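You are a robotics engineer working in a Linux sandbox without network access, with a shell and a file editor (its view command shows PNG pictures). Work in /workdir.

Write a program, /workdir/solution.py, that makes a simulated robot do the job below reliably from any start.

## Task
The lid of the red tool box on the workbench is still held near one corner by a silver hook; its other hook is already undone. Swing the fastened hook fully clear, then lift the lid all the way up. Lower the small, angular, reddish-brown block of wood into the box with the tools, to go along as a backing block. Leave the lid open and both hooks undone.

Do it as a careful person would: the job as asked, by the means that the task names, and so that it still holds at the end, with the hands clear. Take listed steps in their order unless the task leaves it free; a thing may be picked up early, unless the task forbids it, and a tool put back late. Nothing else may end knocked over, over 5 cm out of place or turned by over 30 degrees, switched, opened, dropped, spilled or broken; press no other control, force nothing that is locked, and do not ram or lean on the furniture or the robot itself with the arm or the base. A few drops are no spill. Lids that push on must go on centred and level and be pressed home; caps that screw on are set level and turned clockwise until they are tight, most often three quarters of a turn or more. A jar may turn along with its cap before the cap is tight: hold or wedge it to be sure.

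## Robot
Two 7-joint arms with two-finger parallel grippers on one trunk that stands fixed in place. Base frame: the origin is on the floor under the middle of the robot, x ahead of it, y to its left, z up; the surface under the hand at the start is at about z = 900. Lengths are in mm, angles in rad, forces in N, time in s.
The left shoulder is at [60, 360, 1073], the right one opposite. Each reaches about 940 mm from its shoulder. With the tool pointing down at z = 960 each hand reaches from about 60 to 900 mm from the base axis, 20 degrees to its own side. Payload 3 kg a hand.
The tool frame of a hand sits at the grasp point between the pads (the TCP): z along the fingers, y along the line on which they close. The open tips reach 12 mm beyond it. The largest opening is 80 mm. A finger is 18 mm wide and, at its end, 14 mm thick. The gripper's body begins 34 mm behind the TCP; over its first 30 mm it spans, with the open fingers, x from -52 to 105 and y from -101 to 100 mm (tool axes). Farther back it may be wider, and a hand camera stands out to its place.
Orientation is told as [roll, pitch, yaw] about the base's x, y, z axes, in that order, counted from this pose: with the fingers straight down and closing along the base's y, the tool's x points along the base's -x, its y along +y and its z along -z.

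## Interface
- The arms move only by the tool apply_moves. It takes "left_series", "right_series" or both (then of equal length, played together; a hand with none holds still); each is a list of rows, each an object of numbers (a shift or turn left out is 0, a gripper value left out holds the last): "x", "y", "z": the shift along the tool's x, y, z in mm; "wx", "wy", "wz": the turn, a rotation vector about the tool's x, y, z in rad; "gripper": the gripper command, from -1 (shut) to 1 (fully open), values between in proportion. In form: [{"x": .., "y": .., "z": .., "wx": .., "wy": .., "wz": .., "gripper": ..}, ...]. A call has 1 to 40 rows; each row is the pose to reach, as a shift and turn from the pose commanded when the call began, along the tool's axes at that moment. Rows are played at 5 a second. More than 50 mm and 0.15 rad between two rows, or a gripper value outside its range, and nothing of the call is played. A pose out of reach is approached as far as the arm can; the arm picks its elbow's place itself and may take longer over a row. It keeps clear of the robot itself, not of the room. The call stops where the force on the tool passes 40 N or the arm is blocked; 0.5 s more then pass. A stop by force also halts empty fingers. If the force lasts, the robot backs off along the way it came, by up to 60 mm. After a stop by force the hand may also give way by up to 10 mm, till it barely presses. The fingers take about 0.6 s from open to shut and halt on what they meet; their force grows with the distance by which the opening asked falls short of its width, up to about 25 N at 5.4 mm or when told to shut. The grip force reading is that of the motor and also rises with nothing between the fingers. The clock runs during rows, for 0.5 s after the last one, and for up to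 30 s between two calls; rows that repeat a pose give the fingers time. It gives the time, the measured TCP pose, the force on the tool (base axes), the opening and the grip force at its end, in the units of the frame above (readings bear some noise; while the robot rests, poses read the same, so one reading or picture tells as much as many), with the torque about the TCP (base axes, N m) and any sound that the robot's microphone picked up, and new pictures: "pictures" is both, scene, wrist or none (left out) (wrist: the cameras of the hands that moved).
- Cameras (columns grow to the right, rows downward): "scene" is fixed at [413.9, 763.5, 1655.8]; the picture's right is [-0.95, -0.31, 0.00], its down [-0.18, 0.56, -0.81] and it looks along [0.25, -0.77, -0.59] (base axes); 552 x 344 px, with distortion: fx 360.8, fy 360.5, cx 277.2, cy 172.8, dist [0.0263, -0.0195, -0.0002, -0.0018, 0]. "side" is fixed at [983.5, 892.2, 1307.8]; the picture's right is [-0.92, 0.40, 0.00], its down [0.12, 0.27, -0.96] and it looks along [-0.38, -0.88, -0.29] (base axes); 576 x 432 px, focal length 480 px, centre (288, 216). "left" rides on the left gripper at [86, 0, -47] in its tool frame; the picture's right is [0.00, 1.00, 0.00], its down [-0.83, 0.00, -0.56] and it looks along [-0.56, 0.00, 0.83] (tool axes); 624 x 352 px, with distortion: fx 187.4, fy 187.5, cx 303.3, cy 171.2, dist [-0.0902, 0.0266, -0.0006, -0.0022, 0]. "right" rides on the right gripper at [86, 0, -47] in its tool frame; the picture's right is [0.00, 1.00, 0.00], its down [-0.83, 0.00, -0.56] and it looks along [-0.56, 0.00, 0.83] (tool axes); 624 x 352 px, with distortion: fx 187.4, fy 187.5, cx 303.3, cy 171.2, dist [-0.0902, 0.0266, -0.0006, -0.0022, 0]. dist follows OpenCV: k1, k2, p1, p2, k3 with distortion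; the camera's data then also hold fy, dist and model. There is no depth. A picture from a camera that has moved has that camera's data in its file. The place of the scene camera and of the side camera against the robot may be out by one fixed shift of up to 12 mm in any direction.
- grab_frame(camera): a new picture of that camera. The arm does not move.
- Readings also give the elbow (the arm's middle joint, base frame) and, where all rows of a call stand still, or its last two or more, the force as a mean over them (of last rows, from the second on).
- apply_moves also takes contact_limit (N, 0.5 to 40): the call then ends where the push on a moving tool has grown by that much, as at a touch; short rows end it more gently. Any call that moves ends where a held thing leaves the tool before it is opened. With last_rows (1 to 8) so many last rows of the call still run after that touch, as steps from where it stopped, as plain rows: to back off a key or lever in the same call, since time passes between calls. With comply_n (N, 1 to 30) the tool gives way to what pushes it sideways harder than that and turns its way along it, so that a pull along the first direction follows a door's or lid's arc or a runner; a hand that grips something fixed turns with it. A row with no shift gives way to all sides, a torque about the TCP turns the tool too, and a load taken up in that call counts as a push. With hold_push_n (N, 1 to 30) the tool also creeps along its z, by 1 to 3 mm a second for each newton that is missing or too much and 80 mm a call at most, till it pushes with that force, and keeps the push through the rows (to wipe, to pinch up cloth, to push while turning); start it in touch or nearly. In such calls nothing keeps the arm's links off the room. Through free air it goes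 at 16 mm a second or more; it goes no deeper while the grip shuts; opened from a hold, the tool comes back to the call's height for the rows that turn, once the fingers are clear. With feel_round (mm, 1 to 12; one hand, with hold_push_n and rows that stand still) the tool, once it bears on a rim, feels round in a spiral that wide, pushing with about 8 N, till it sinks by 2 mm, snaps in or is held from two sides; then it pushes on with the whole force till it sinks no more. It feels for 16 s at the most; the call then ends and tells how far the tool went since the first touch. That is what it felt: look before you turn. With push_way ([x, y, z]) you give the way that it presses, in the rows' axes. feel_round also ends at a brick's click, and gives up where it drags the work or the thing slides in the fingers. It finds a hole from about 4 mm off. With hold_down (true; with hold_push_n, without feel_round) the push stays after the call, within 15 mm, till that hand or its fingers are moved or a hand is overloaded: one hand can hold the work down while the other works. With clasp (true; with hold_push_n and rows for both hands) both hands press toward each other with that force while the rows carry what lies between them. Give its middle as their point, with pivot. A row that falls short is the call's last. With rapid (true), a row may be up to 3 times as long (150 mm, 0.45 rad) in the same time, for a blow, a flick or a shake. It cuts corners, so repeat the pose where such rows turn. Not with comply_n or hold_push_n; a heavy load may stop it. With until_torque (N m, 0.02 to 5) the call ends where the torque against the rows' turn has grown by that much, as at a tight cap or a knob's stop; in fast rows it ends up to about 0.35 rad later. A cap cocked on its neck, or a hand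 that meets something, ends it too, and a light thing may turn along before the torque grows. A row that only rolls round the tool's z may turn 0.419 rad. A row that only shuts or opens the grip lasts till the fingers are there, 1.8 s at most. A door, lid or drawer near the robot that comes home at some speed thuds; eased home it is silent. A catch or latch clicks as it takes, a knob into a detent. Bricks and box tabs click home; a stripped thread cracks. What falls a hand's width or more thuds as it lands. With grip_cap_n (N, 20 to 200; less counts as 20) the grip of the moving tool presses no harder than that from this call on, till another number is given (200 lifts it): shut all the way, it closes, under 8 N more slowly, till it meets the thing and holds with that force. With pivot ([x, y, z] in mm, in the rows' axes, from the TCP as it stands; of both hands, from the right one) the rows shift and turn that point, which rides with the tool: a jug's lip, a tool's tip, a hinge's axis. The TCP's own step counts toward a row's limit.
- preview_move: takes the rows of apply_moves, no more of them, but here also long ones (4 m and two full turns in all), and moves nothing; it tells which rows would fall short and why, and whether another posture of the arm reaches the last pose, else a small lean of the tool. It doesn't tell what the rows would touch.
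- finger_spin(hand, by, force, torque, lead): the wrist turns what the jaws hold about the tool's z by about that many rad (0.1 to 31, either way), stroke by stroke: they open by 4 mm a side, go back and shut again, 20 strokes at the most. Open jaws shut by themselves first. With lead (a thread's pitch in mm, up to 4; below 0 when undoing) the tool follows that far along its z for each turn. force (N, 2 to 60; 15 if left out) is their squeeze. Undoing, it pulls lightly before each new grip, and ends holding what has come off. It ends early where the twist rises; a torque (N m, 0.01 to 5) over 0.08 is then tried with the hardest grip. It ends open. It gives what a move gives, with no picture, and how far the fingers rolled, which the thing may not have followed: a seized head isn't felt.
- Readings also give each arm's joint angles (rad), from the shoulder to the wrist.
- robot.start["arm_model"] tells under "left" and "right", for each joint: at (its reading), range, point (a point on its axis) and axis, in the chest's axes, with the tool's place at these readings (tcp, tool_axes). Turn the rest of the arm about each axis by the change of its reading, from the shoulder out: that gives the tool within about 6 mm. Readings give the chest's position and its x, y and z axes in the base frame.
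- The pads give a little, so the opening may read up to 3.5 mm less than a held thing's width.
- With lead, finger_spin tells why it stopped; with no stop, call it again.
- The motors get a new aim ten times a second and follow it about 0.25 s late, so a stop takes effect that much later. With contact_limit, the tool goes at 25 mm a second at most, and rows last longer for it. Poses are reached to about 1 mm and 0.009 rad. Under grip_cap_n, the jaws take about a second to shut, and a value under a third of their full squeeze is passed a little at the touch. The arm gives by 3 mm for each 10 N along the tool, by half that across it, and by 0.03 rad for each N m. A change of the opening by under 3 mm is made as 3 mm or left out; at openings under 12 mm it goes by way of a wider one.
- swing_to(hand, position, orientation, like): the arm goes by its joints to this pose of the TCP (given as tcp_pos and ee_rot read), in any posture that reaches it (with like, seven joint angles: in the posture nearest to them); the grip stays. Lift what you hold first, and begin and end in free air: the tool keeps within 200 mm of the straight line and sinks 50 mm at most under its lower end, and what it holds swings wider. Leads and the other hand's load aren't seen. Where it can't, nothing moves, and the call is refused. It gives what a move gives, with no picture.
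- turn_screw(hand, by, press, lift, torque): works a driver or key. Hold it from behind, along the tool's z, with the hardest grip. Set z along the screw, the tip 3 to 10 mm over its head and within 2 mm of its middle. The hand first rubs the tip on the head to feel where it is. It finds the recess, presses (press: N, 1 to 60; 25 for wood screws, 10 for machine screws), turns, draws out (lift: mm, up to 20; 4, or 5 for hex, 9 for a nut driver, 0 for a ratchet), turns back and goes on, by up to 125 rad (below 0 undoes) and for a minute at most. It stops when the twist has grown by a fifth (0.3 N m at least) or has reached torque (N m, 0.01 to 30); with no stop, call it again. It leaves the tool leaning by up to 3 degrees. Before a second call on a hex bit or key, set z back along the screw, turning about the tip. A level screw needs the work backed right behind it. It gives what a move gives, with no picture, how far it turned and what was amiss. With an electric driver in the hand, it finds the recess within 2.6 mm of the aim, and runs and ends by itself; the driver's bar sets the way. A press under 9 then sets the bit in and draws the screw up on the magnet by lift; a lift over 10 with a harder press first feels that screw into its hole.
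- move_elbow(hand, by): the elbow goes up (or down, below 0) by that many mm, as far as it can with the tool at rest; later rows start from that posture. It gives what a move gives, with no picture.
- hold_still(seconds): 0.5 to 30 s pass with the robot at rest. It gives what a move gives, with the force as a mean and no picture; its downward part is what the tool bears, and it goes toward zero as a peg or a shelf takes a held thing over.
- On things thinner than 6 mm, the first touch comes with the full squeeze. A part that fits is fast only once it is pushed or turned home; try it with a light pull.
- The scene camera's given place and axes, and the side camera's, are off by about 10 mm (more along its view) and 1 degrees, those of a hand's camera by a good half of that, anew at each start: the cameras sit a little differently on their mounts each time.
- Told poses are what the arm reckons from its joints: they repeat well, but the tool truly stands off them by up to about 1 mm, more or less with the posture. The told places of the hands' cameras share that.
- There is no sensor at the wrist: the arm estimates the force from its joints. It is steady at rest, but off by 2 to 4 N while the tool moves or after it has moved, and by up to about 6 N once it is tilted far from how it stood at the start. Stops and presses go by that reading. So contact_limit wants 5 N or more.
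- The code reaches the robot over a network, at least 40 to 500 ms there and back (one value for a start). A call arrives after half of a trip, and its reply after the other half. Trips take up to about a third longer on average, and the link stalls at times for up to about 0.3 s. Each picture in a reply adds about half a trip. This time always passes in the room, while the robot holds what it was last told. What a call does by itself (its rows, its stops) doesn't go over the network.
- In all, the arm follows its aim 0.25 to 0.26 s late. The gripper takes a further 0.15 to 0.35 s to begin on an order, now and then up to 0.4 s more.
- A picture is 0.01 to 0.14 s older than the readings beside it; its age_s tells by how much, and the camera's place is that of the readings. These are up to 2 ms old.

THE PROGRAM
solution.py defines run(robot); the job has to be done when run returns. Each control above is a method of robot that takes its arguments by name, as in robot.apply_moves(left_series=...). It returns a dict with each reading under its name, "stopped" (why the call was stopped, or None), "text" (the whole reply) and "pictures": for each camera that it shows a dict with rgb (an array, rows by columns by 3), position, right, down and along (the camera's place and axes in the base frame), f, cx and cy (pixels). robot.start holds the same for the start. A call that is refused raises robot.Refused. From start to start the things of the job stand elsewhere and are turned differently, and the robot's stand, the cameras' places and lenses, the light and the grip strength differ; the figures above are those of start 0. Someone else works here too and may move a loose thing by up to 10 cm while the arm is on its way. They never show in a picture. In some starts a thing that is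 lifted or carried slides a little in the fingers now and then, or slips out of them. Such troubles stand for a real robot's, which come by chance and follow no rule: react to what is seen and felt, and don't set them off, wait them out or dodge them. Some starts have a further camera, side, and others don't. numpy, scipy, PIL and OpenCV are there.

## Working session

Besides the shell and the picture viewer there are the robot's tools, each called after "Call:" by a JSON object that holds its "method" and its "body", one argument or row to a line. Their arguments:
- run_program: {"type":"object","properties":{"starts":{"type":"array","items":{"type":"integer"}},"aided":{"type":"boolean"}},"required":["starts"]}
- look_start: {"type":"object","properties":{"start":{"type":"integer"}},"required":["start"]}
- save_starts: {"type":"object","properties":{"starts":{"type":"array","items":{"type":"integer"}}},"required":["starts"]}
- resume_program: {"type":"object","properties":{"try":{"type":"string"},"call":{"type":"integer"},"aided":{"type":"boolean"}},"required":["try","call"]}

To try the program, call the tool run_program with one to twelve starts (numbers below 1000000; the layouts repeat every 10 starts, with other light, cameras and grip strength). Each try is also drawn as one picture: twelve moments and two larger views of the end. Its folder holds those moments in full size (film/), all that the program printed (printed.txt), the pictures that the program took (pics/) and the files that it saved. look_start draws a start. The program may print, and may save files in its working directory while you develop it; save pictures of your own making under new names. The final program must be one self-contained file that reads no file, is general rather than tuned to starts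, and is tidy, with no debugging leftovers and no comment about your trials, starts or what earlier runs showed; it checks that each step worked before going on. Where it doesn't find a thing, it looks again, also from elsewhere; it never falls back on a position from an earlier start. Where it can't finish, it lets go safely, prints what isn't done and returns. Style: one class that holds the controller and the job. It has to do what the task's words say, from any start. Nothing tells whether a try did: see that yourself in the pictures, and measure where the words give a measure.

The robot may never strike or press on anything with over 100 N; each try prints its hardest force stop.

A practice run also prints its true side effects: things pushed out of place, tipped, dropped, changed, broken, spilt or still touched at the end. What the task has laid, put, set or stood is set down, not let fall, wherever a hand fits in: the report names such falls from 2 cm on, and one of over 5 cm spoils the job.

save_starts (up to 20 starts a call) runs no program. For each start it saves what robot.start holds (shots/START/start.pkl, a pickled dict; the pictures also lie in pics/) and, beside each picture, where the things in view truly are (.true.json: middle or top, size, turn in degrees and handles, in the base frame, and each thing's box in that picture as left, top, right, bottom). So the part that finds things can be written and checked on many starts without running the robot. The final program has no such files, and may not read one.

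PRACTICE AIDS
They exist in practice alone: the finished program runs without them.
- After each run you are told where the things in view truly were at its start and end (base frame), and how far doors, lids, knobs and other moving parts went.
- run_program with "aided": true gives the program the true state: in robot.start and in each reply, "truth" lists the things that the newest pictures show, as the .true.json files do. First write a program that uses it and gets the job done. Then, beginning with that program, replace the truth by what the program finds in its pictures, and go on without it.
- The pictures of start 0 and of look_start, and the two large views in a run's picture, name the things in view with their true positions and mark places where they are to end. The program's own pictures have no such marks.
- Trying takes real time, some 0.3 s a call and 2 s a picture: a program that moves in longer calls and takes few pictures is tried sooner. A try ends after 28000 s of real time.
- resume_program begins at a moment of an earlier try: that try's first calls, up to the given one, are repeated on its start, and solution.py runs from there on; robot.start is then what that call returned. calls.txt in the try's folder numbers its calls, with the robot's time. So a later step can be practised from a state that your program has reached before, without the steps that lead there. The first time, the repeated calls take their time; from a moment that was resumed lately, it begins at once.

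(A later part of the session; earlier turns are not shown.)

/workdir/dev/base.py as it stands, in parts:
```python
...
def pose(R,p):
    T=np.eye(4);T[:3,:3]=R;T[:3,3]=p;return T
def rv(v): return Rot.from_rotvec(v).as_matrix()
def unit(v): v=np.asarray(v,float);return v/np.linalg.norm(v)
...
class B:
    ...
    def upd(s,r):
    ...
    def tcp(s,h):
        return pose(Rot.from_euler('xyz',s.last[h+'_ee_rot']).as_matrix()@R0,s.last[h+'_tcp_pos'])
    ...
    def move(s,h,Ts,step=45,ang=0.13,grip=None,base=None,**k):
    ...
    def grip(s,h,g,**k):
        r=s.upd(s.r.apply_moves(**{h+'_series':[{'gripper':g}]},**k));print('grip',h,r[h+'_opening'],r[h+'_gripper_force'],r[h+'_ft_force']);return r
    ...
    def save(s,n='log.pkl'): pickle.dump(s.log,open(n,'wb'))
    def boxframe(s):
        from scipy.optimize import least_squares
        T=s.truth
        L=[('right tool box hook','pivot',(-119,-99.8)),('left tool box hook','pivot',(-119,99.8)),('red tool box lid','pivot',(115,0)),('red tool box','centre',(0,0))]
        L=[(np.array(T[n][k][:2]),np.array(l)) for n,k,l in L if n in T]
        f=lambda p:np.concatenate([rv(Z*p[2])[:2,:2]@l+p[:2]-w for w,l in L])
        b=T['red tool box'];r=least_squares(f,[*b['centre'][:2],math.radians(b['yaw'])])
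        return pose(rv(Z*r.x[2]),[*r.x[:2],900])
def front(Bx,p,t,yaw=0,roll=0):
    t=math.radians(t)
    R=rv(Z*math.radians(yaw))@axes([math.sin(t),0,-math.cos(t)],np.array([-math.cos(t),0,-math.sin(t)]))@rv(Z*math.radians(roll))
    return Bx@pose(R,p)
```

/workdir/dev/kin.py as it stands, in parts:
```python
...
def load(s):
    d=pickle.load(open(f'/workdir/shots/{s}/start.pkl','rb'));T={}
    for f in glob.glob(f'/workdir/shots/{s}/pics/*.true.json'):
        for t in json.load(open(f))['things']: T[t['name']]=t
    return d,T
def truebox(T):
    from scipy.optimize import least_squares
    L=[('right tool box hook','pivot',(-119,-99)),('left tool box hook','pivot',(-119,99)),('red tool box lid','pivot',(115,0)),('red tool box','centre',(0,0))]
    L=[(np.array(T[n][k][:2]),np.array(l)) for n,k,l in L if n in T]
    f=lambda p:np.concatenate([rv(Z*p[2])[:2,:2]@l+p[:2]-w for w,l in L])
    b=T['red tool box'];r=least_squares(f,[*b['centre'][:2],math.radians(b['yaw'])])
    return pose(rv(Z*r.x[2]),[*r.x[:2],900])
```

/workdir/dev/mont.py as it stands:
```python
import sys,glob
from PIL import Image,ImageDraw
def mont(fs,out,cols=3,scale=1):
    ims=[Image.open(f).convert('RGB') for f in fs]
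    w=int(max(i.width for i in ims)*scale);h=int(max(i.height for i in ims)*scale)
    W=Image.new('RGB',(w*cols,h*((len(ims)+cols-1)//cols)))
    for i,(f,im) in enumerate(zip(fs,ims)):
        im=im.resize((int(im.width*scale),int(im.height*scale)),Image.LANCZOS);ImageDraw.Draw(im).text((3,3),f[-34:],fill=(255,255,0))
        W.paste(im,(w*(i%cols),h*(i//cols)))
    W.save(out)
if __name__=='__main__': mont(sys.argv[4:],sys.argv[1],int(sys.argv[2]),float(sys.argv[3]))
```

View /tmp/m.png

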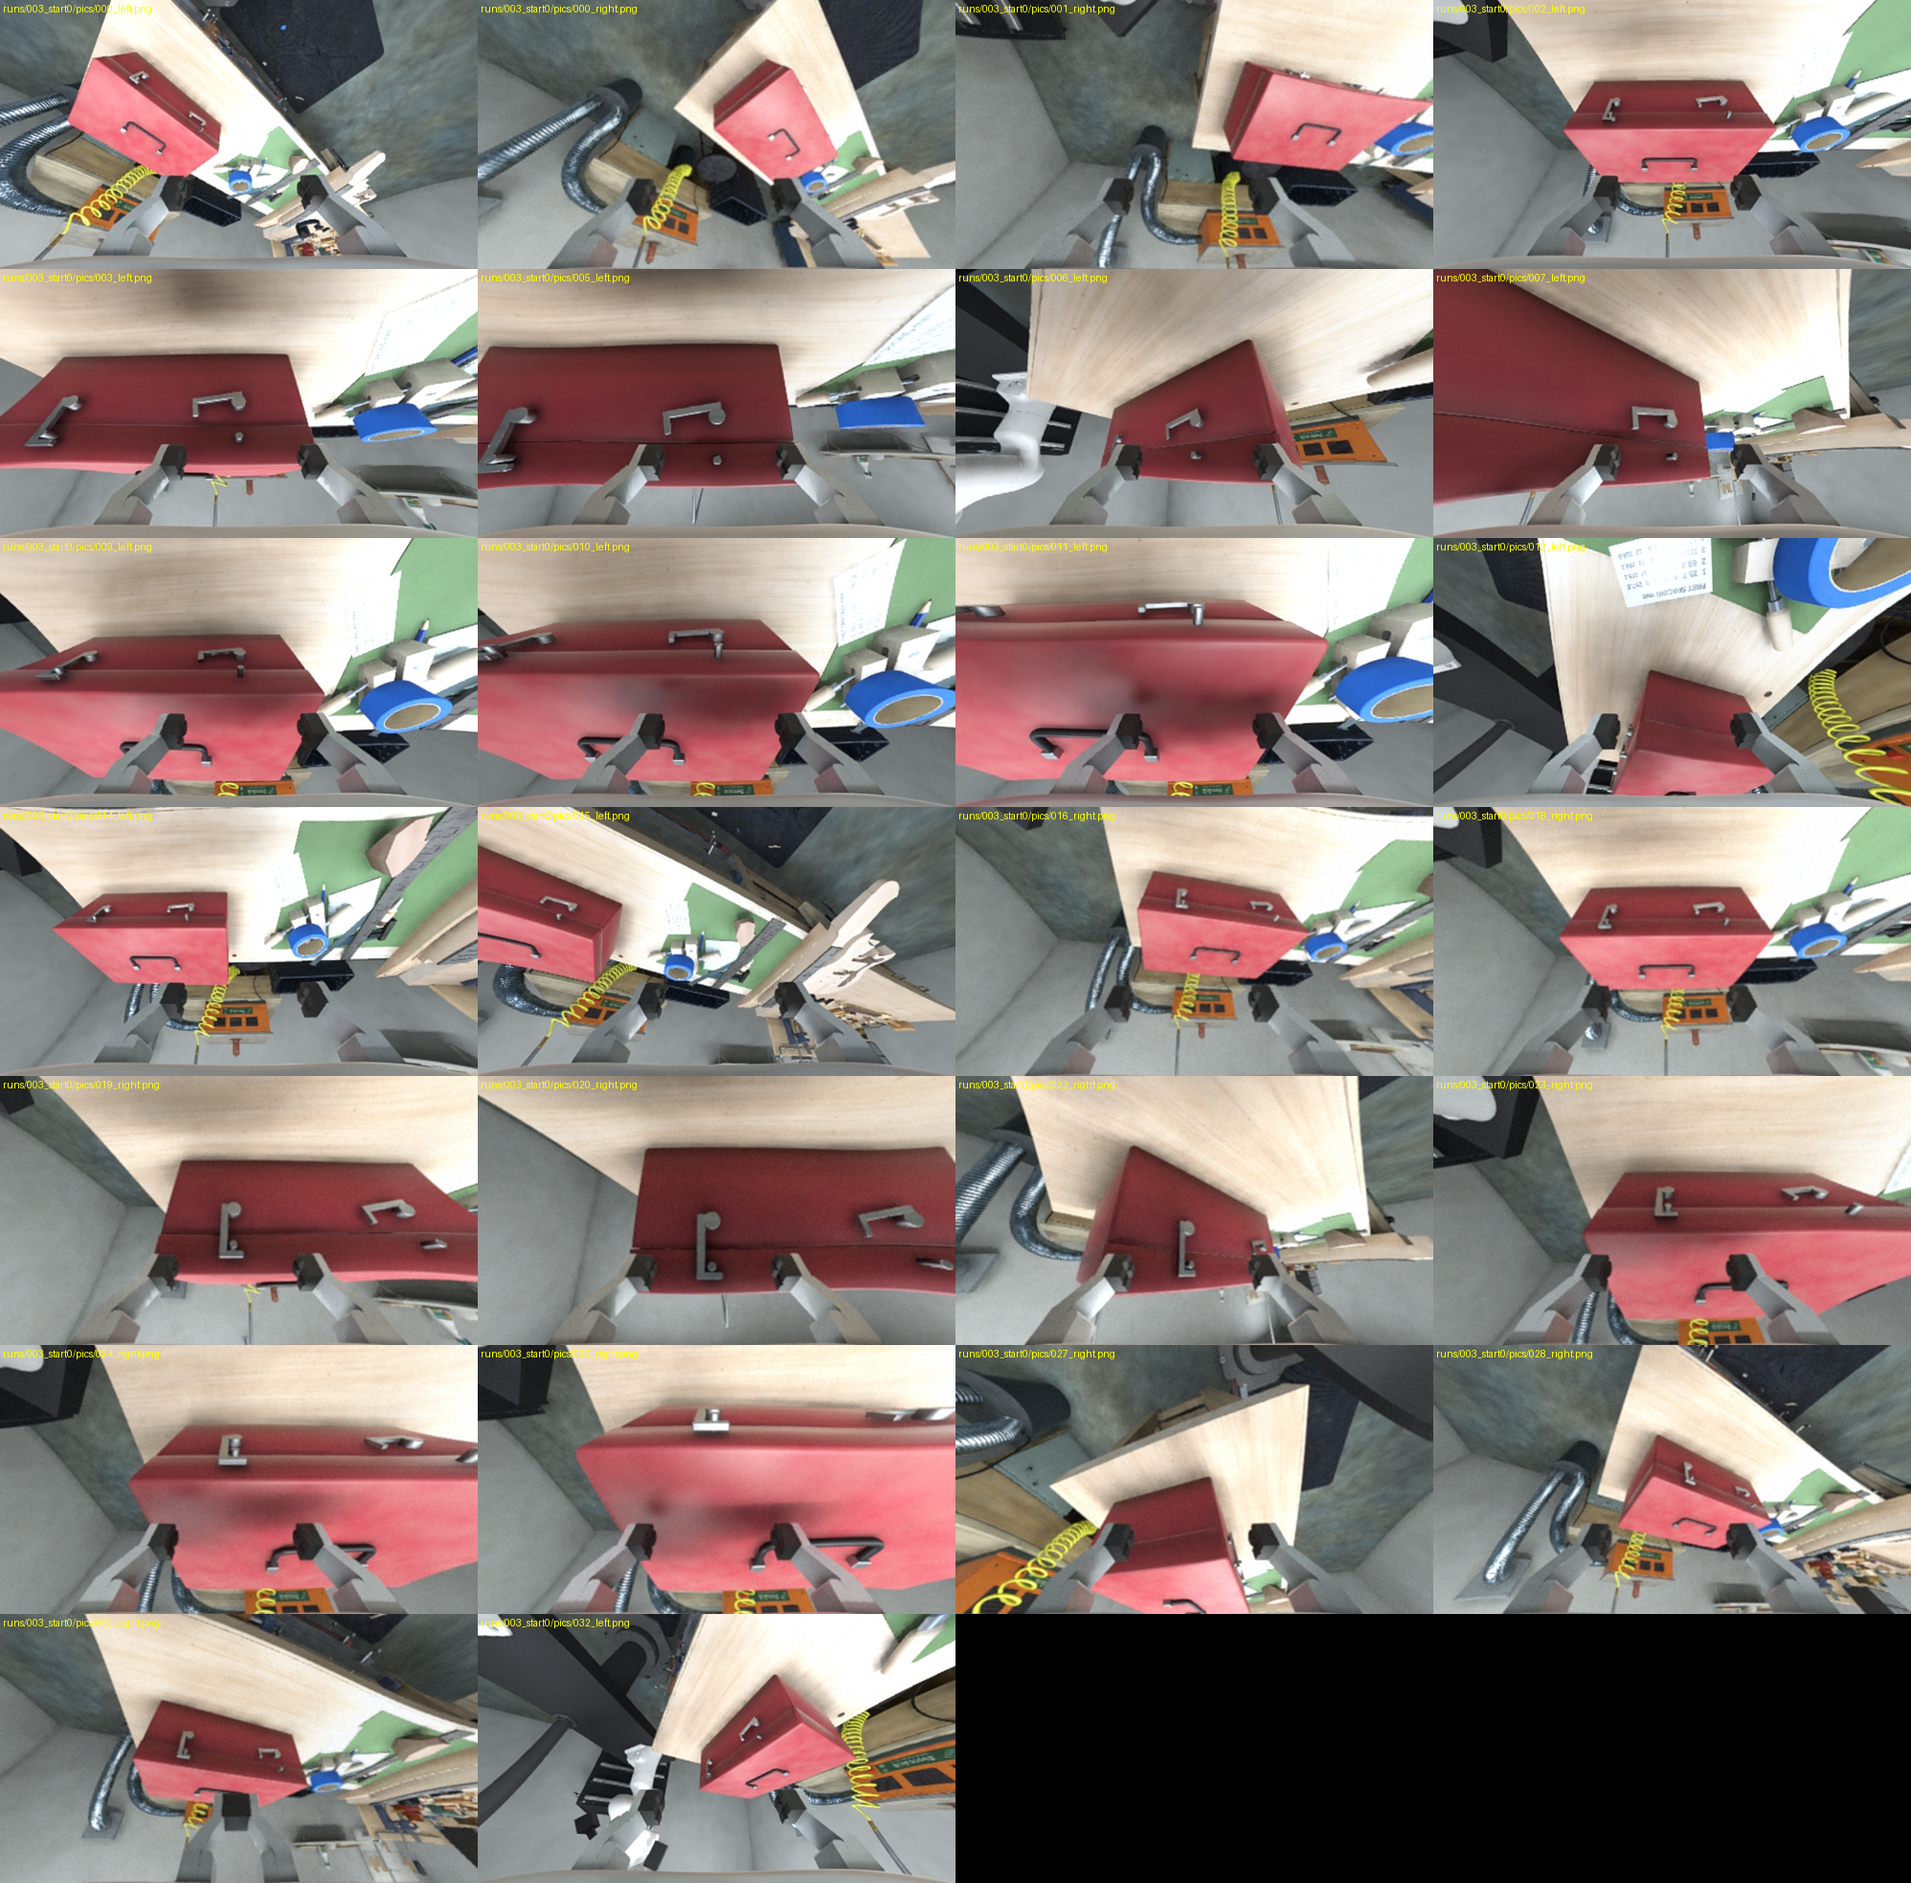

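```bash
cd /workdir/dev; cat > geo.py <<'E'
from kin import *
from scipy.optimize import least_squares
from scipy.ndimage import map_coordinates
import itertools
np.set_printoptions(precision=2,suppress=True,linewidth=160)
def campose(p):
    R=np.column_stack([p['right'],p['down'],p['along']]);U,_,V=np.linalg.svd(R);return pose(U@V,p['position'])
def distort(p,n):
    k1,k2,p1,p2,k3=p.get('dist',[0]*5);x,y=n[...,0],n[...,1];r=x*x+y*y;g=1+r*(k1+r*(k2+r*k3))
    return np.stack([p['f']*(x*g+2*p1*x*y+p2*(r+2*x*x))+p['cx'],p.get('fy',p['f'])*(y*g+p1*(r+2*y*y)+2*p2*x*y)+p['cy']],-1)-0.5
def tf(T,P): return P@T[:3,:3].T+T[:3,3]
def cuboid(lo,hi): return np.array(list(itertools.product(*zip(lo,hi))),float)
def rcub(lo,hi,r):
    lo=np.array(lo,float);hi=np.array(hi,float);out=[]
    for sg in itertools.product((-1,1),repeat=3):
        c=np.where(np.array(sg)<0,lo+r,hi-r)
        for d in [(1,0,0),(0,1,0),(0,0,1),(.707,.707,0),(.707,0,.707),(0,.707,.707)]: out.append(c+r*np.array(d)*sg)
    return np.array(out)
def cyl(u0,u1,v,z,r,n=16):
    a=np.arange(n)*2*np.pi/n;return np.array([[u,v+r*math.cos(t),z+r*math.sin(t)] for u in(u0,u1) for t in a])
G0=dict(bu=113,bv=180,lu=115,lv=181,top=149,r=2,rb=2,hubr=7,hubu=-122,pu0=-121,pu1=-117,s0=-11,s1=-5,sz0=-5,sz1=45,tz0=40,tv=9,pegz=126,pegr=3.5,pegu=-125,hv=100,z0=0)
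def solids(g):
    S=[(rcub([-g['bu'],-g['bv'],g['z0']],[g['bu'],g['bv'],116],g['rb']),0),(rcub([-g['lu'],-g['lv'],115],[g['lu'],g['lv'],g['top']],g['r']),0)]
    for v,a in((-g['hv'],0),(g['hv'],80)):
        H=pose(rv([math.radians(a),0,0]),[0,v,90])
        S+=[(tf(H,cyl(g['hubu'],-g['bu'],0,0,g['hubr'])),1),(tf(H,cuboid([g['pu0'],g['s0'],g['sz0']],[g['pu1'],g['s1'],g['sz1']])),1),(tf(H,cuboid([g['pu0'],g['s0'],g['tz0']],[g['pu1'],g['tv'],g['sz1']])),1),(cyl(g['pegu'],-g['lu'],v,g['pegz'],g['pegr']),1)]
    return S
def redness(rgb):
    a=rgb.astype(np.float32);return (a[...,0]-a[...,1]-1.0*np.maximum(a[...,1]-a[...,2],0))/(a.sum(-1)+30)
def samples(p,C,S):
    I=np.linalg.inv(C);H=[];out=[]
    for V,k in S:
        c=tf(I,V)
        if c[:,2].min()<5: H.append(None);continue
        n=c[:,:2]/c[:,2:];idx=cv2.convexHull(n.astype(np.float32),returnPoints=False).ravel();H.append((idx,n))
    off=np.cumsum([0]+[len(V) for V,k in S])
    for si,(V,k) in enumerate(S):
        if H[si] is None: continue
        idx,n=H[si];cen=n[idx].mean(0)
        for a,b in zip(idx,np.roll(idx,-1)):
            L=np.linalg.norm(n[a]-n[b])*p['f'];m=max(1,min(40,int(L/(3 if k else 6))))
            if L<1: continue
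            for t in (np.arange(m)+.5)/m:
                P=V[a]*(1-t)+V[b]*t;c=tf(I,P);x=c[:2]/c[2]
                if x@x>3.2: continue
                d=unit(n[b]-n[a]);nn=np.array([d[1],-d[0]]);nn*=np.sign(nn@(x-cen))
                o=x+nn*3/p['f']
                ins=[H[j] is not None and cv2.pointPolygonTest(H[j][1][H[j][0]].astype(np.float32),tuple(map(float,o)),False)>0 for j in range(len(S))]
                o2=x+nn*.3/p['f']
                ins2=[H[j] is not None and cv2.pointPolygonTest(H[j][1][H[j][0]].astype(np.float32),tuple(map(float,o2)),False)>0 for j in range(len(S))]
                if k==0 and any((ins[j] or ins2[j]) for j in range(len(S)) if j!=si): continue
                if k==1 and (C[0,3]>-125 or any((ins[j] or ins2[j]) for j in range(2,len(S)) if j!=si)): continue
                q=distort(p,x);dq=unit(distort(p,x+d*1e-3)-q);N=np.array([dq[1],-dq[0]]);N*=np.sign(N@nn)
                out.append((off[si]+a,off[si]+b,t,k,*q,*N))
    return np.array(out).reshape(-1,8)
def search(p,s,rad):
    rgb=p['rgb'].astype(np.float32);red=redness(rgb);h,w=red.shape
    ts=np.arange(-rad-3,rad+3.01,.5);X=s[:,4:6,None]+s[:,6:8,None]*ts
    prof=map_coordinates(cv2.GaussianBlur(red,(0,0),.7),[X[:,1],X[:,0]],order=1,mode='nearest')*np.where(s[:,3:4]>0,1,-1)
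    g=prof[:,6:]-prof[:,:-6];g=g[:,3:-3];j=g.argmax(1);st=g.max(1);t0=ts[6:-6][j]
    tt=np.arange(-2.5,2.51,.25);X=s[:,4:6,None]+s[:,6:8,None]*(t0[:,None,None]+tt)
    col=np.stack([map_coordinates(rgb[...,c],[X[:,1],X[:,0]],order=1,mode='nearest') for c in range(3)],-1)
    a=col[:,:2].mean(1);b=col[:,-2:].mean(1);d=b-a
    lum=np.array([.3,.59,.11]);
    al=np.clip(((col-a[:,None])*d[:,None]).sum(-1)/((d*d).sum(-1)[:,None]+1e-6),0,1)
    t=t0+(0.5-al.mean(1))*5.25
    E=s[:,4:6]+s[:,6:8]*t[:,None]
    ok=(st>0.07)&(E[:,0]>4)&(E[:,0]<w-5)&(E[:,1]>4)&(E[:,1]<h-5)&(abs(t)<=rad+.5)
    return E,ok
def corr(x): return pose(rv(np.array(x[3:6])/57.3),x[:3])
if __name__=='__main__':
    log=pickle.load(open('../runs/003_start0/log.pkl','rb'));log=[l for l in log if l['cam'] in('left','right')]
    Bx=truebox(load(0)[1]);keys=list(G0)
    x=np.r_[np.zeros(16),[G0[k] for k in keys]];x0=x.copy()
    sig=np.r_[[4,4,4,.5,.5,.5]*2,[1,1,.2,.2],[.3 if k in('bu','bv','hv') else 3 for k in keys]]
    def cams(x):
        Bi=np.linalg.inv(Bx@pose(rv(Z*x[15]/57.3),x[12:15]))
        return [Bi@campose(l['pic'])@corr(x[:6] if l['cam']=='left' else x[6:12]) for l in log]
    for it,rad in enumerate([14,8,4,3,2,2,2]):
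        S=solids(dict(zip(keys,x[16:])));M=[]
        for l,C in zip(log,cams(x)):
            s=samples(l['pic'],C,S)
            if it<2: s=s[s[:,3]==0]
            if len(s)==0: M.append((s,s[:,:2]));continue
            E,ok=search(l['pic'],s,rad);M.append((s[ok],E[ok]))
        def res(x):
            V=np.vstack([v for v,k in solids(dict(zip(keys,x[16:])))]);r=[]
            for l,C,(s,E) in zip(log,cams(x),M):
                P=V[s[:,0].astype(int)]*(1-s[:,2:3])+V[s[:,1].astype(int)]*s[:,2:3];c=tf(np.linalg.inv(C),P)
                r.append(((distort(l['pic'],c[:,:2]/c[:,2:])-E)*s[:,6:8]).sum(1))
            return np.r_[np.concatenate(r),(x-x0)/sig*(np.r_[np.ones(16),np.ones(len(keys))*(30 if it<3 else 1)])]
        r=least_squares(res,x,loss='soft_l1',f_scale=max(.4,rad/6),max_nfev=10);x=r.x
        print(it,len(r.fun),np.median(abs(r.fun)),x[:16])
    print({k:round(v,2) for k,v in zip(keys,x[16:])})
    pickle.dump(x,open('geo.pkl','wb'))
    S=solids(dict(zip(keys,x[16:])));ims=[]
    for i,(l,C) in enumerate(zip(log,cams(x))):
        s=samples(l['pic'],C,S);im=cv2.resize(l['pic']['rgb'],None,fx=3,fy=3,interpolation=cv2.INTER_CUBIC)
        for q in s: cv2.circle(im,tuple(int(round((a+.5)*3-.5)) for a in q[4:6]),1,(0,255,0),-1)
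        cv2.imwrite(f'/tmp/o{i:02d}.png',im[...,::-1])
E
time python3 geo.py
```

```text
0 2556 0.724436100110777 [-2.42  0.83 -0.86  0.04 -0.58  0.24 -1.78  1.02  1.98 -0.26 -0.43  0.32  1.62  0.2   1.4  -0.18]
1 2561 0.5619765603318753 [-6.28  2.99 -2.47  0.15 -0.28  0.15 -3.05  3.48  1.49 -0.12 -0.44  0.22  1.57 -1.14  2.46 -0.01]
2 4494 0.514212044938383 [-7.07  2.35 -2.4   0.11 -0.18  0.1  -3.63  3.17  2.1  -0.15 -0.28  0.1   0.11 -0.96  0.7   0.15]
3 4767 0.4685730313705414 [-7.48  1.87 -2.16  0.03 -0.16  0.13 -3.77  3.06  2.42 -0.16 -0.27  0.09  0.91 -1.15  0.25  0.13]
4 4639 0.42469764007473404 [-7.57  1.81 -2.23  0.01 -0.16  0.13 -3.74  2.92  2.4  -0.17 -0.27  0.11  0.82 -1.18  0.28  0.12]
5 4677 0.42153004448664777 [-7.59  1.84 -2.29  0.01 -0.16  0.13 -3.69  2.85  2.43 -0.18 -0.27  0.13  0.8  -1.14  0.39  0.09]
6 4694 0.42150114966556995 [-7.57  1.87 -2.3   0.01 -0.16  0.13 -3.68  2.89  2.39 -0.18 -0.27  0.12  0.81 -1.13  0.43  0.09]
{'bu': np.float64(114.01), 'bv': np.float64(179.23), 'lu': np.float64(113.95), 'lv': np.float64(181.7), 'top': np.float64(156.4), 'r': np.float64(5.3), 'rb': np.float64(5.93), 'hubr': np.float64(7.45), 'hubu': np.float64(-123.36), 'pu0': np.float64(-122.1), 'pu1': np.float64(-118.22), 's0': np.float64(-13.06), 's1': np.float64(-5.9), 'sz0': np.float64(-6.08), 'sz1': np.float64(50.85), 'tz0': np.float64(45.28), 'tv': np.float64(9.2), 'pegz': np.float64(129.84), 'pegr': np.float64(3.24), 'pegu': np.float64(-126.1), 'hv': np.float64(100.12), 'z0': np.float64(-0.63)}
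real	1m3.883s
user	1m2.217s
sys	0m1.139s
```

```bash
cd /workdir/dev; python3 mont.py /tmp/m.png 1 0.8 /tmp/o03.png /tmp/o04.png
```

```text
(no output)
```

View /tmp/m.png

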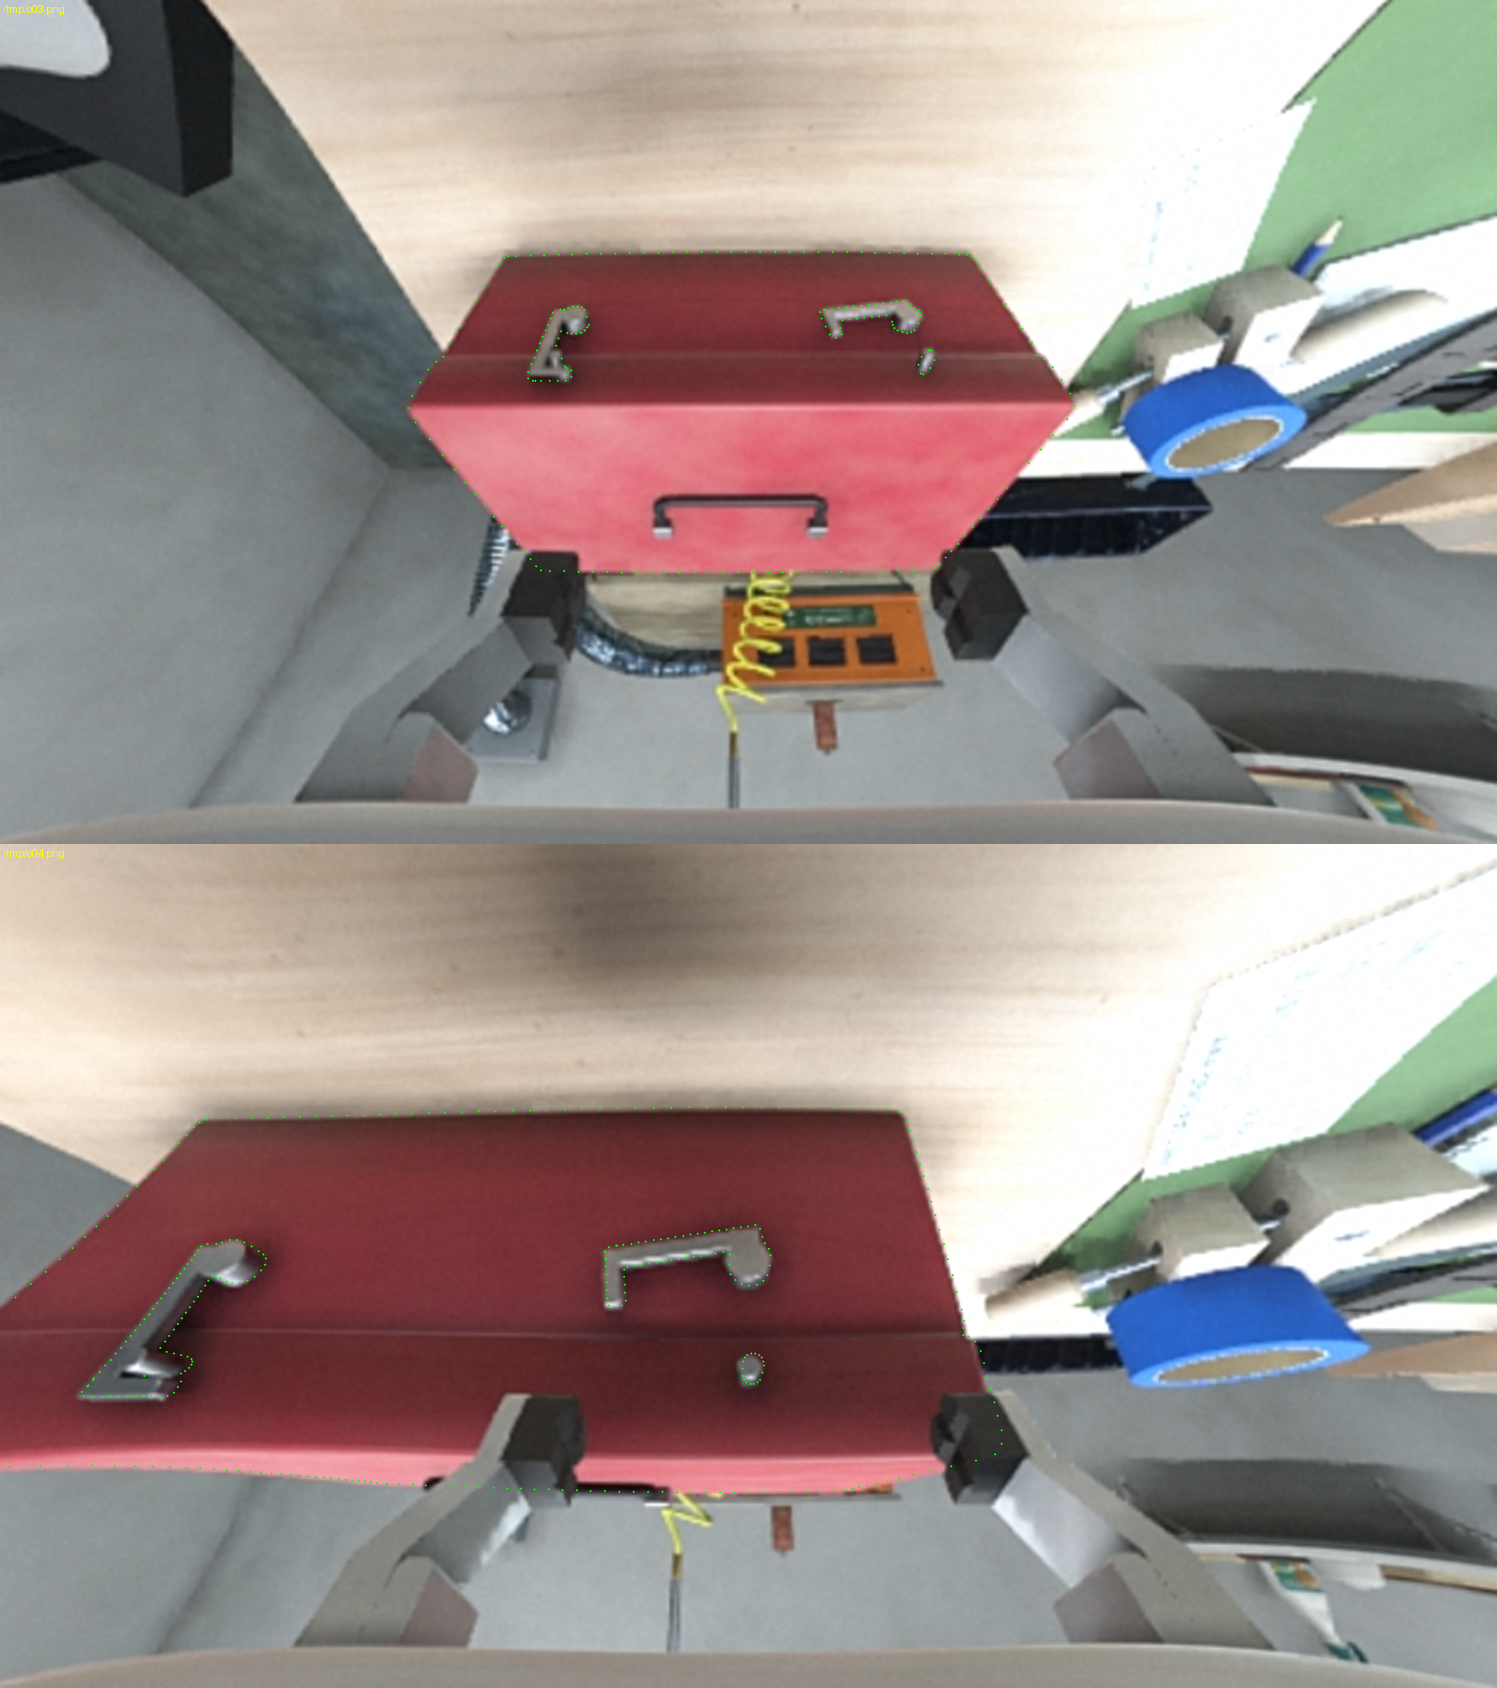

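```bash
cd /workdir; cat >> dev/base.py <<'E'
def at(Bx,p,t,pt=(-9,0,12),yaw=0):
    T=front(Bx,p,t,yaw);T[:3,3]-=T[:3,:3]@np.array(pt,float);return T
def hinge(Bx,a):
    H=pose(np.eye(3),[115,0,115]);return Bx@H@pose(rv([0,math.radians(a),0]),[0,0,0])@np.linalg.inv(H)
E
cat > dev/e3.py <<'E'
def run(robot):
    b=B(robot)
    Bx=b.boxframe();I=np.linalg.inv(Bx)
    def rep():
        T=I@b.tcp('right');print('   K',np.round((T@[-9,0,12,1])[:3],1),'Fbox',np.round(I[:3,:3]@b.last['right_ft_force'],1),{k[:12]:v.get('now') for k,v in b.truth.items() if 'tool box' in k},b.truth['red tool box']['centre'])
    b.move('left',front(Bx,[-250,200,330],10,-30))
    b.move('right',front(Bx,[-190,-100,300],20,0),grip=-1)
    b.move('right',at(Bx,[-140,-60,110],45))
    b.move('right',at(Bx,[-120,-60,105],45));rep()
    b.move('right',at(Bx,[-105,-60,105],45),step=1,contact_limit=5,pictures='wrist');rep()
    b.upd(robot.hold_still(seconds=0.5));rep()
    b.move('right',at(Bx,[-135,-60,105],45));rep()
    b.move('right',at(Bx,[-135,-85,110],45));rep()
    b.move('right',at(Bx,[-116,-85,110],45),step=5,pictures='wrist');rep()
    for v in (-92,-96,-100,-105,-110,-116):
        b.move('right',at(Bx,[-116,v,110],45),step=2,contact_limit=12,pictures='wrist');rep()
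    for v,z in ((-122,104),(-124,99),(-124,90)):
        b.move('right',at(Bx,[-116,v,z],45),step=2,contact_limit=6,pictures='wrist');rep()
    b.move('right',at(Bx,[-140,-124,115],45),grip=-.4,pictures='wrist');rep()
    b.move('right',at(Bx,[-135,-100,130],45),pictures='wrist');rep()
    b.move('right',at(Bx,[-115.5,-100,130],45),step=5,pictures='wrist');rep()
    b.grip('right',-1,pictures='wrist');rep()
    prev=0;base=b.tcp('right')
    for a in (5,15,30):
        Ts=[at(hinge(Bx,x),[-115.5,-100,130],45) for x in np.linspace(prev,a,6)[1:]]
        b.move('right',Ts,pictures='both',base=base);rep();prev=a;base=Ts[-1]
    b.save()
E
cat dev/base.py dev/e3.py > solution.py
```

```text
(no output)
```

Call:
{"method": "run_program", "body": {
  "starts": [0],
  "aided": true
}}

```text
start 0: the program ran to its end; ended at 38 s after 25 calls; force stops 0; side effects: tool box lid is still touched; tool box lid was not taken as far as it goes; picture: runs/004_start0/film.png
truly, at the start (base frame, mm): right tool box hook middle [501.0, -145.0, 1007.0], turned to 0.0 degrees (shut 0.0, open 80.0); red tool box lid middle [659.0, -159.0, 1049.0], turned to -0.0 degrees (shut 0.0, open 105.0); mahogany offcut middle [882.0, 373.0, 933.0], turned -180.0 degrees; red tool box middle [659.0, -160.0, 957.0], turned -47.0 degrees; left tool box hook middle [637.0, -17.0, 988.0], turned to 80.0 degrees (shut 0.0, open 80.0)
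truly, at the end (base frame, mm): right tool box hook middle [492.0, -154.0, 988.0], turned to 80.0 degrees (shut 0.0, open 80.0); red tool box lid middle [681.0, -183.0, 1102.0], turned to 30.1 degrees (shut 0.0, open 105.0); mahogany offcut middle [882.0, 373.0, 933.0], turned -180.0 degrees; red tool box middle [659.0, -160.0, 957.0], turned -47.0 degrees; left tool box hook middle [638.0, -16.0, 988.0], turned to 80.0 degrees (shut 0.0, open 80.0); flat screwdriver middle [656.0, -156.0, 919.0], turned 43.0 degrees; adjustable spanner middle [613.0, -110.0, 912.0], turned 43.0 degrees; water pump pliers middle [701.0, -203.0, 912.0], turned 43.0 degrees; fret spacing card middle [811.0, 176.0, 902.0], turned 163.0 degrees; blue masking tape roll middle [971.0, 121.0, 971.0], turned -135.0 degrees; blue pencil middle [921.0, 220.0, 906.0], turned 153.0 degrees; outer handscrew handle middle [934.0, 48.0, 926.0], turned to -0.0 degrees (shut 0.0, open 360.0)
truly, parts that move: right tool box hook turns from 0 (shut) to 80 (open) degrees: 0 at the start, 0 to 80 on the way, 80 at the end; red tool box lid turns from 0 (shut) to 105 (open) degrees: -0 at the start, -0 to 30.1 on the way, 30.1 at the end; left tool box hook turns from 0 (shut) to 80 (open) degrees: 80 at the start, 80 to 80 on the way, 80 at the end; outer handscrew handle turns from 0 (shut) to 360 (open) degrees: -0 at the start, -0 to -0 on the way, -0 at the end; blue bar clamp handle turns from 0 (shut) to 360 (open) degrees: -0 at the start, -0 to -0 on the way, -0 at the end; blue bar clamp pad slides from 0 (shut) to 25 (open) mm: -0 at the start, -0 to -0 on the way, -0 at the end; blue bar clamp jaw slides from 0 (shut) to 420 (open) mm: 0 at the start, 0 to 0 on the way, 0 at the end; grey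 bar clamp handle turns from 0 (shut) to 360 (open) degrees: 0 at the start, 0 to 0 on the way, 0 at the end
-123.9   99.1] Fbox [-0.8  2.   2.8] {'right tool b': 74.7, 'red tool box': None, 'left tool bo': 80.0} [659.0, -160.0, 957.0]
right t 27.9 err [0.1 0.2 6. ] 0.003 F [-0.3, 1.4, 2.6] op 0.0 19.6 q [-0.766, -0.857, 1.456, 2.55, 0.11, 0.635, 1.395] stopped in row 4 (right hand): the force on the tool changed by as much as was asked; the commanded pose now lies on the row's line, as far along as the tool got
    ["stopped in row 4 (right hand): the force on the tool changed by as much as was asked; the commanded pose now lies on the row's line, as far along as the tool got"]
   K [-116.1 -123.8   96. ] Fbox [-1.2  0.7  2.6] {'right tool b': 80.0, 'red tool box': None, 'left tool bo': 80.0} [659.0, -160.0, 957.0]
right t 29.3 err [ 0.4 -0.8 -0.4] 0.004 F [-0.8, 0.0, 3.1] op 24.0 0.0 q [-0.681, -0.876, 1.401, 2.531, 0.115, 0.724, 1.403] None
   K [-139.1 -124.4  114.6] Fbox [-0.5 -0.6  3.1] {'right tool b': 80.0, 'red tool box': None, 'left tool bo': 80.0} [659.0, -160.0, 957.0]
right t 30.1 err [-0.4 -0.2  0.2] 0.005 F [-0.6, 1.9, 1.9] op 24.0 0.1 q [-0.754, -0.86, 1.419, 2.442, 0.098, 0.759, 1.391] None
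   K [-135.1 -100.5  130.2] Fbox [-1.8  0.9  1.9] {'right tool b': 80.0, 'red tool box': None, 'left tool bo': 80.0} [659.0, -160.0, 957.0]
right t 31.6 err [ 0.5  0.1 -0.2] 0.005 F [-0.1, 0.4, 2.9] op 24.0 0.1 q [-0.794, -0.845, 1.419, 2.45, 0.086, 0.712, 1.365] None
   K [-115.2  -99.5  129.8] Fbox [-0.4  0.2  2.9] {'right tool b': 80.0, 'red tool box': None, 'left tool bo': 80.0} [659.0, -160.0, 957.0]
grip right 6.8 24.9 [-1.0, 1.1, 2.6]
   K [-115.3  -99.8  129.8] Fbox [-1.5  0.   2.6] {'right tool b': 80.0, 'red tool box': None, 'left tool bo': 80.0} [659.0, -160.0, 957.0]
right t 34.6 err [0.  0.2 0.4] 0.01 F [0.1, 0.1, -0.1] op 6.8 24.6 q [-0.761, -0.771, 1.333, 2.416, 0.103, 0.78, 1.302] None
   K [-113.5  -99.8  150.3] Fbox [-0.   0.1 -0.1] {'right tool b': 80.0, 'red tool box': None, 'left tool bo': 80.0} [659.0, -160.0, 957.0]
right t 36.4 err [0.1 0.3 0.1] 0.014 F [0.5, -0.2, -1.7] op 6.8 25.1 q [-0.71, -0.648, 1.183, 2.323, 0.134, 0.923, 1.178] None
   K [-104.   -99.7  189. ] Fbox [ 0.5  0.2 -1.7] {'right tool b': 80.0, 'red tool box': None, 'left tool bo': 80.0} [659.0, -160.0, 957.0]
right t 38.1 err [0.  0.1 0.3] 0.007 F [-3.2, 0.5, 1.2] op 6.8 25.7 q [-0.702, -0.473, 1.025, 2.131, 0.187, 1.159, 1.037] None
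   K [-77.2 -99.9 243.5] Fbox [-2.6 -2.   1.2] {'right tool b': 80.0, 'red tool box': None, 'left tool bo': 80.0} [659.0, -160.0, 957.0]
```

```bash
cd /workdir; grep -v '^    \[' runs/004_start0/printed.txt | cut -c1-175 | head -36;  python3 dev/mont.py /tmp/m.png 4 0.8 $(ls runs/004_start0/pics/*.png | tail -20)
```

```text
left t 3.1 err [-0.  -0.5 -0.3] 0.004 F [-0.4, -0.8, 0.6] op 80.0 0.0 q [0.323, 0.091, -0.035, 1.574, 0.157, 1.393, -1.073] None
right t 5.2 err [-0.8 -0.1  0.4] 0.005 F [0.1, -0.4, 1.0] op 0.0 19.7 q [0.007, -0.36, 0.621, 2.082, -0.147, 1.304, 1.457] None
right t 7.9 err [-0.   0.8 -0.5] 0.007 F [-0.4, 0.2, 3.2] op 0.0 20.0 q [-0.909, -0.852, 1.567, 2.325, 0.106, 0.747, 1.421] None
right t 8.7 err [0.  0.5 0.6] 0.004 F [-0.8, 0.2, 1.3] op 0.0 19.6 q [-0.958, -0.845, 1.581, 2.328, 0.103, 0.712, 1.407] None
   K [-120.4  -59.6  105.5] Fbox [-0.7 -0.4  1.3] {'right tool b': 0.0, 'red tool box': None, 'left tool bo': 80.0} [659.0, -160.0, 957.0]
right t 11.4 err [-5.5  5.6 -0. ] 0.004 F [-1.5, 0.5, 2.1] op 0.0 19.1 q [-0.976, -0.848, 1.585, 2.33, 0.098, 0.702, 1.401] stopped in row 10 (right hand): the force on the to
   K [-112.8  -60.2  105. ] Fbox [-1.4 -0.7  2.1] {'right tool b': 0.0, 'red tool box': None, 'left tool bo': 80.0} [659.0, -160.0, 957.0]
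   K [-112.8  -60.2  105. ] Fbox [-1.  -0.7  2.1] {'right tool b': 0.0, 'red tool box': None, 'left tool bo': 80.0} [659.0, -160.0, 957.0]
right t 13.4 err [ 0.  -0.2 -0.1] 0.004 F [1.6, -0.8, 2.2] op 0.0 19.5 q [-0.927, -0.853, 1.578, 2.327, 0.11, 0.737, 1.424] None
   K [-134.8  -60.1  104.8] Fbox [1.7 0.6 2.2] {'right tool b': 0.0, 'red tool box': None, 'left tool bo': 80.0} [659.0, -160.0, 957.0]
right t 14.2 err [ 0.1 -0.5 -0.2] 0.004 F [0.5, 1.3, 1.4] op 0.0 19.1 q [-0.833, -0.855, 1.506, 2.41, 0.105, 0.723, 1.412] None
   K [-134.6  -85.2  109.8] Fbox [-0.6  1.3  1.4] {'right tool b': 0.0, 'red tool box': None, 'left tool bo': 80.0} [659.0, -160.0, 957.0]
right t 15.6 err [-0.2  0.5  0.3] 0.004 F [0.9, 1.7, 4.2] op 0.0 19.9 q [-0.874, -0.846, 1.51, 2.412, 0.096, 0.693, 1.393] None
   K [-116.5  -84.8  110.3] Fbox [-0.6  1.8  4.2] {'right tool b': 0.0, 'red tool box': None, 'left tool bo': 80.0} [659.0, -160.0, 957.0]
right t 17.1 err [-0.3  0.1  0.3] 0.006 F [0.4, 2.2, 1.1] op 0.0 19.9 q [-0.848, -0.841, 1.489, 2.438, 0.101, 0.684, 1.388] None
   K [-116.3  -92.1  110.2] Fbox [-1.3  1.8  1.1] {'right tool b': 0.0, 'red tool box': None, 'left tool bo': 80.0} [659.0, -160.0, 957.0]
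right t 18.2 err [ 0.2 -0.3  0.2] 0.002 F [0.2, 3.0, 2.1] op 0.0 19.5 q [-0.84, -0.848, 1.484, 2.45, 0.098, 0.681, 1.389] None
   K [-115.7  -96.   110.2] Fbox [-2.   2.2  2.1] {'right tool b': 10.1, 'red tool box': None, 'left tool bo': 80.0} [659.0, -160.0, 957.0]
right t 19.5 err [-0.2  0.2  0.2] 0.002 F [-1.5, 1.5, 3.6] op 0.0 19.8 q [-0.824, -0.85, 1.473, 2.463, 0.099, 0.679, 1.388] None
   K [-116.3 -100.   110.2] Fbox [-2.1 -0.1  3.6] {'right tool b': 23.9, 'red tool box': None, 'left tool bo': 80.0} [659.0, -160.0, 957.0]
right t 20.8 err [-0.1  0.4 -0.1] 0.002 F [0.2, 1.2, 2.4] op 0.0 19.2 q [-0.808, -0.852, 1.463, 2.478, 0.099, 0.675, 1.386] None
   K [-116.4 -104.8  109.9] Fbox [-0.7  1.   2.4] {'right tool b': 35.7, 'red tool box': None, 'left tool bo': 80.0} [659.0, -160.0, 957.0]
right t 22.1 err [ 0.2 -0.4  0.3] 0.01 F [-0.8, 1.8, 2.8] op 0.0 20.0 q [-0.792, -0.848, 1.447, 2.494, 0.105, 0.677, 1.386] None
   K [-115.6 -110.3  110.2] Fbox [-1.9  0.7  2.8] {'right tool b': 45.8, 'red tool box': None, 'left tool bo': 80.0} [659.0, -160.0, 957.0]
right t 23.3 err [ 0.3  0.2 -0. ] 0.002 F [0.6, 2.2, 2.6] op 0.0 19.4 q [-0.77, -0.855, 1.435, 2.515, 0.103, 0.667, 1.381] None
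   K [-116.  -115.7  110. ] Fbox [-1.2  1.9  2.6] {'right tool b': 52.8, 'red tool box': None, 'left tool bo': 80.0} [659.0, -160.0, 957.0]
right t 25.0 err [-0.6  0.2 -0.4] 0.009 F [-0.6, 2.0, 2.8] op 0.0 19.5 q [-0.759, -0.853, 1.436, 2.536, 0.105, 0.66, 1.381] None
   K [-116.6 -122.3  103.5] Fbox [-1.9  0.9  2.8] {'right tool b': 67.1, 'red tool box': None, 'left tool bo': 80.0} [659.0, -160.0, 957.0]
right t 26.3 err [0.1 0.1 0.1] 0.002 F [0.9, 1.9, 2.8] op 0.0 19.9 q [-0.761, -0.857, 1.445, 2.548, 0.11, 0.641, 1.391] None
   K [-116.  -123.9   99.1] Fbox [-0.8  2.   2.8] {'right tool b': 74.7, 'red tool box': None, 'left tool bo': 80.0} [659.0, -160.0, 957.0]
right t 27.9 err [0.1 0.2 6. ] 0.003 F [-0.3, 1.4, 2.6] op 0.0 19.6 q [-0.766, -0.857, 1.456, 2.55, 0.11, 0.635, 1.395] stopped in row 4 (right hand): the force on the tool ch
   K [-116.1 -123.8   96. ] Fbox [-1.2  0.7  2.6] {'right tool b': 80.0, 'red tool box': None, 'left tool bo': 80.0} [659.0, -160.0, 957.0]
right t 29.3 err [ 0.4 -0.8 -0.4] 0.004 F [-0.8, 0.0, 3.1] op 24.0 0.0 q [-0.681, -0.876, 1.401, 2.531, 0.115, 0.724, 1.403] None
   K [-139.1 -124.4  114.6] Fbox [-0.5 -0.6  3.1] {'right tool b': 80.0, 'red tool box': None, 'left tool bo': 80.0} [659.0, -160.0, 957.0]
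right t 30.1 err [-0.4 -0.2  0.2] 0.005 F [-0.6, 1.9, 1.9] op 24.0 0.1 q [-0.754, -0.86, 1.419, 2.442, 0.098, 0.759, 1.391] None
   K [-135.1 -100.5  130.2] Fbox [-1.8  0.9  1.9] {'right tool b': 80.0, 'red tool box': None, 'left tool bo': 80.0} [659.0, -160.0, 957.0]
```

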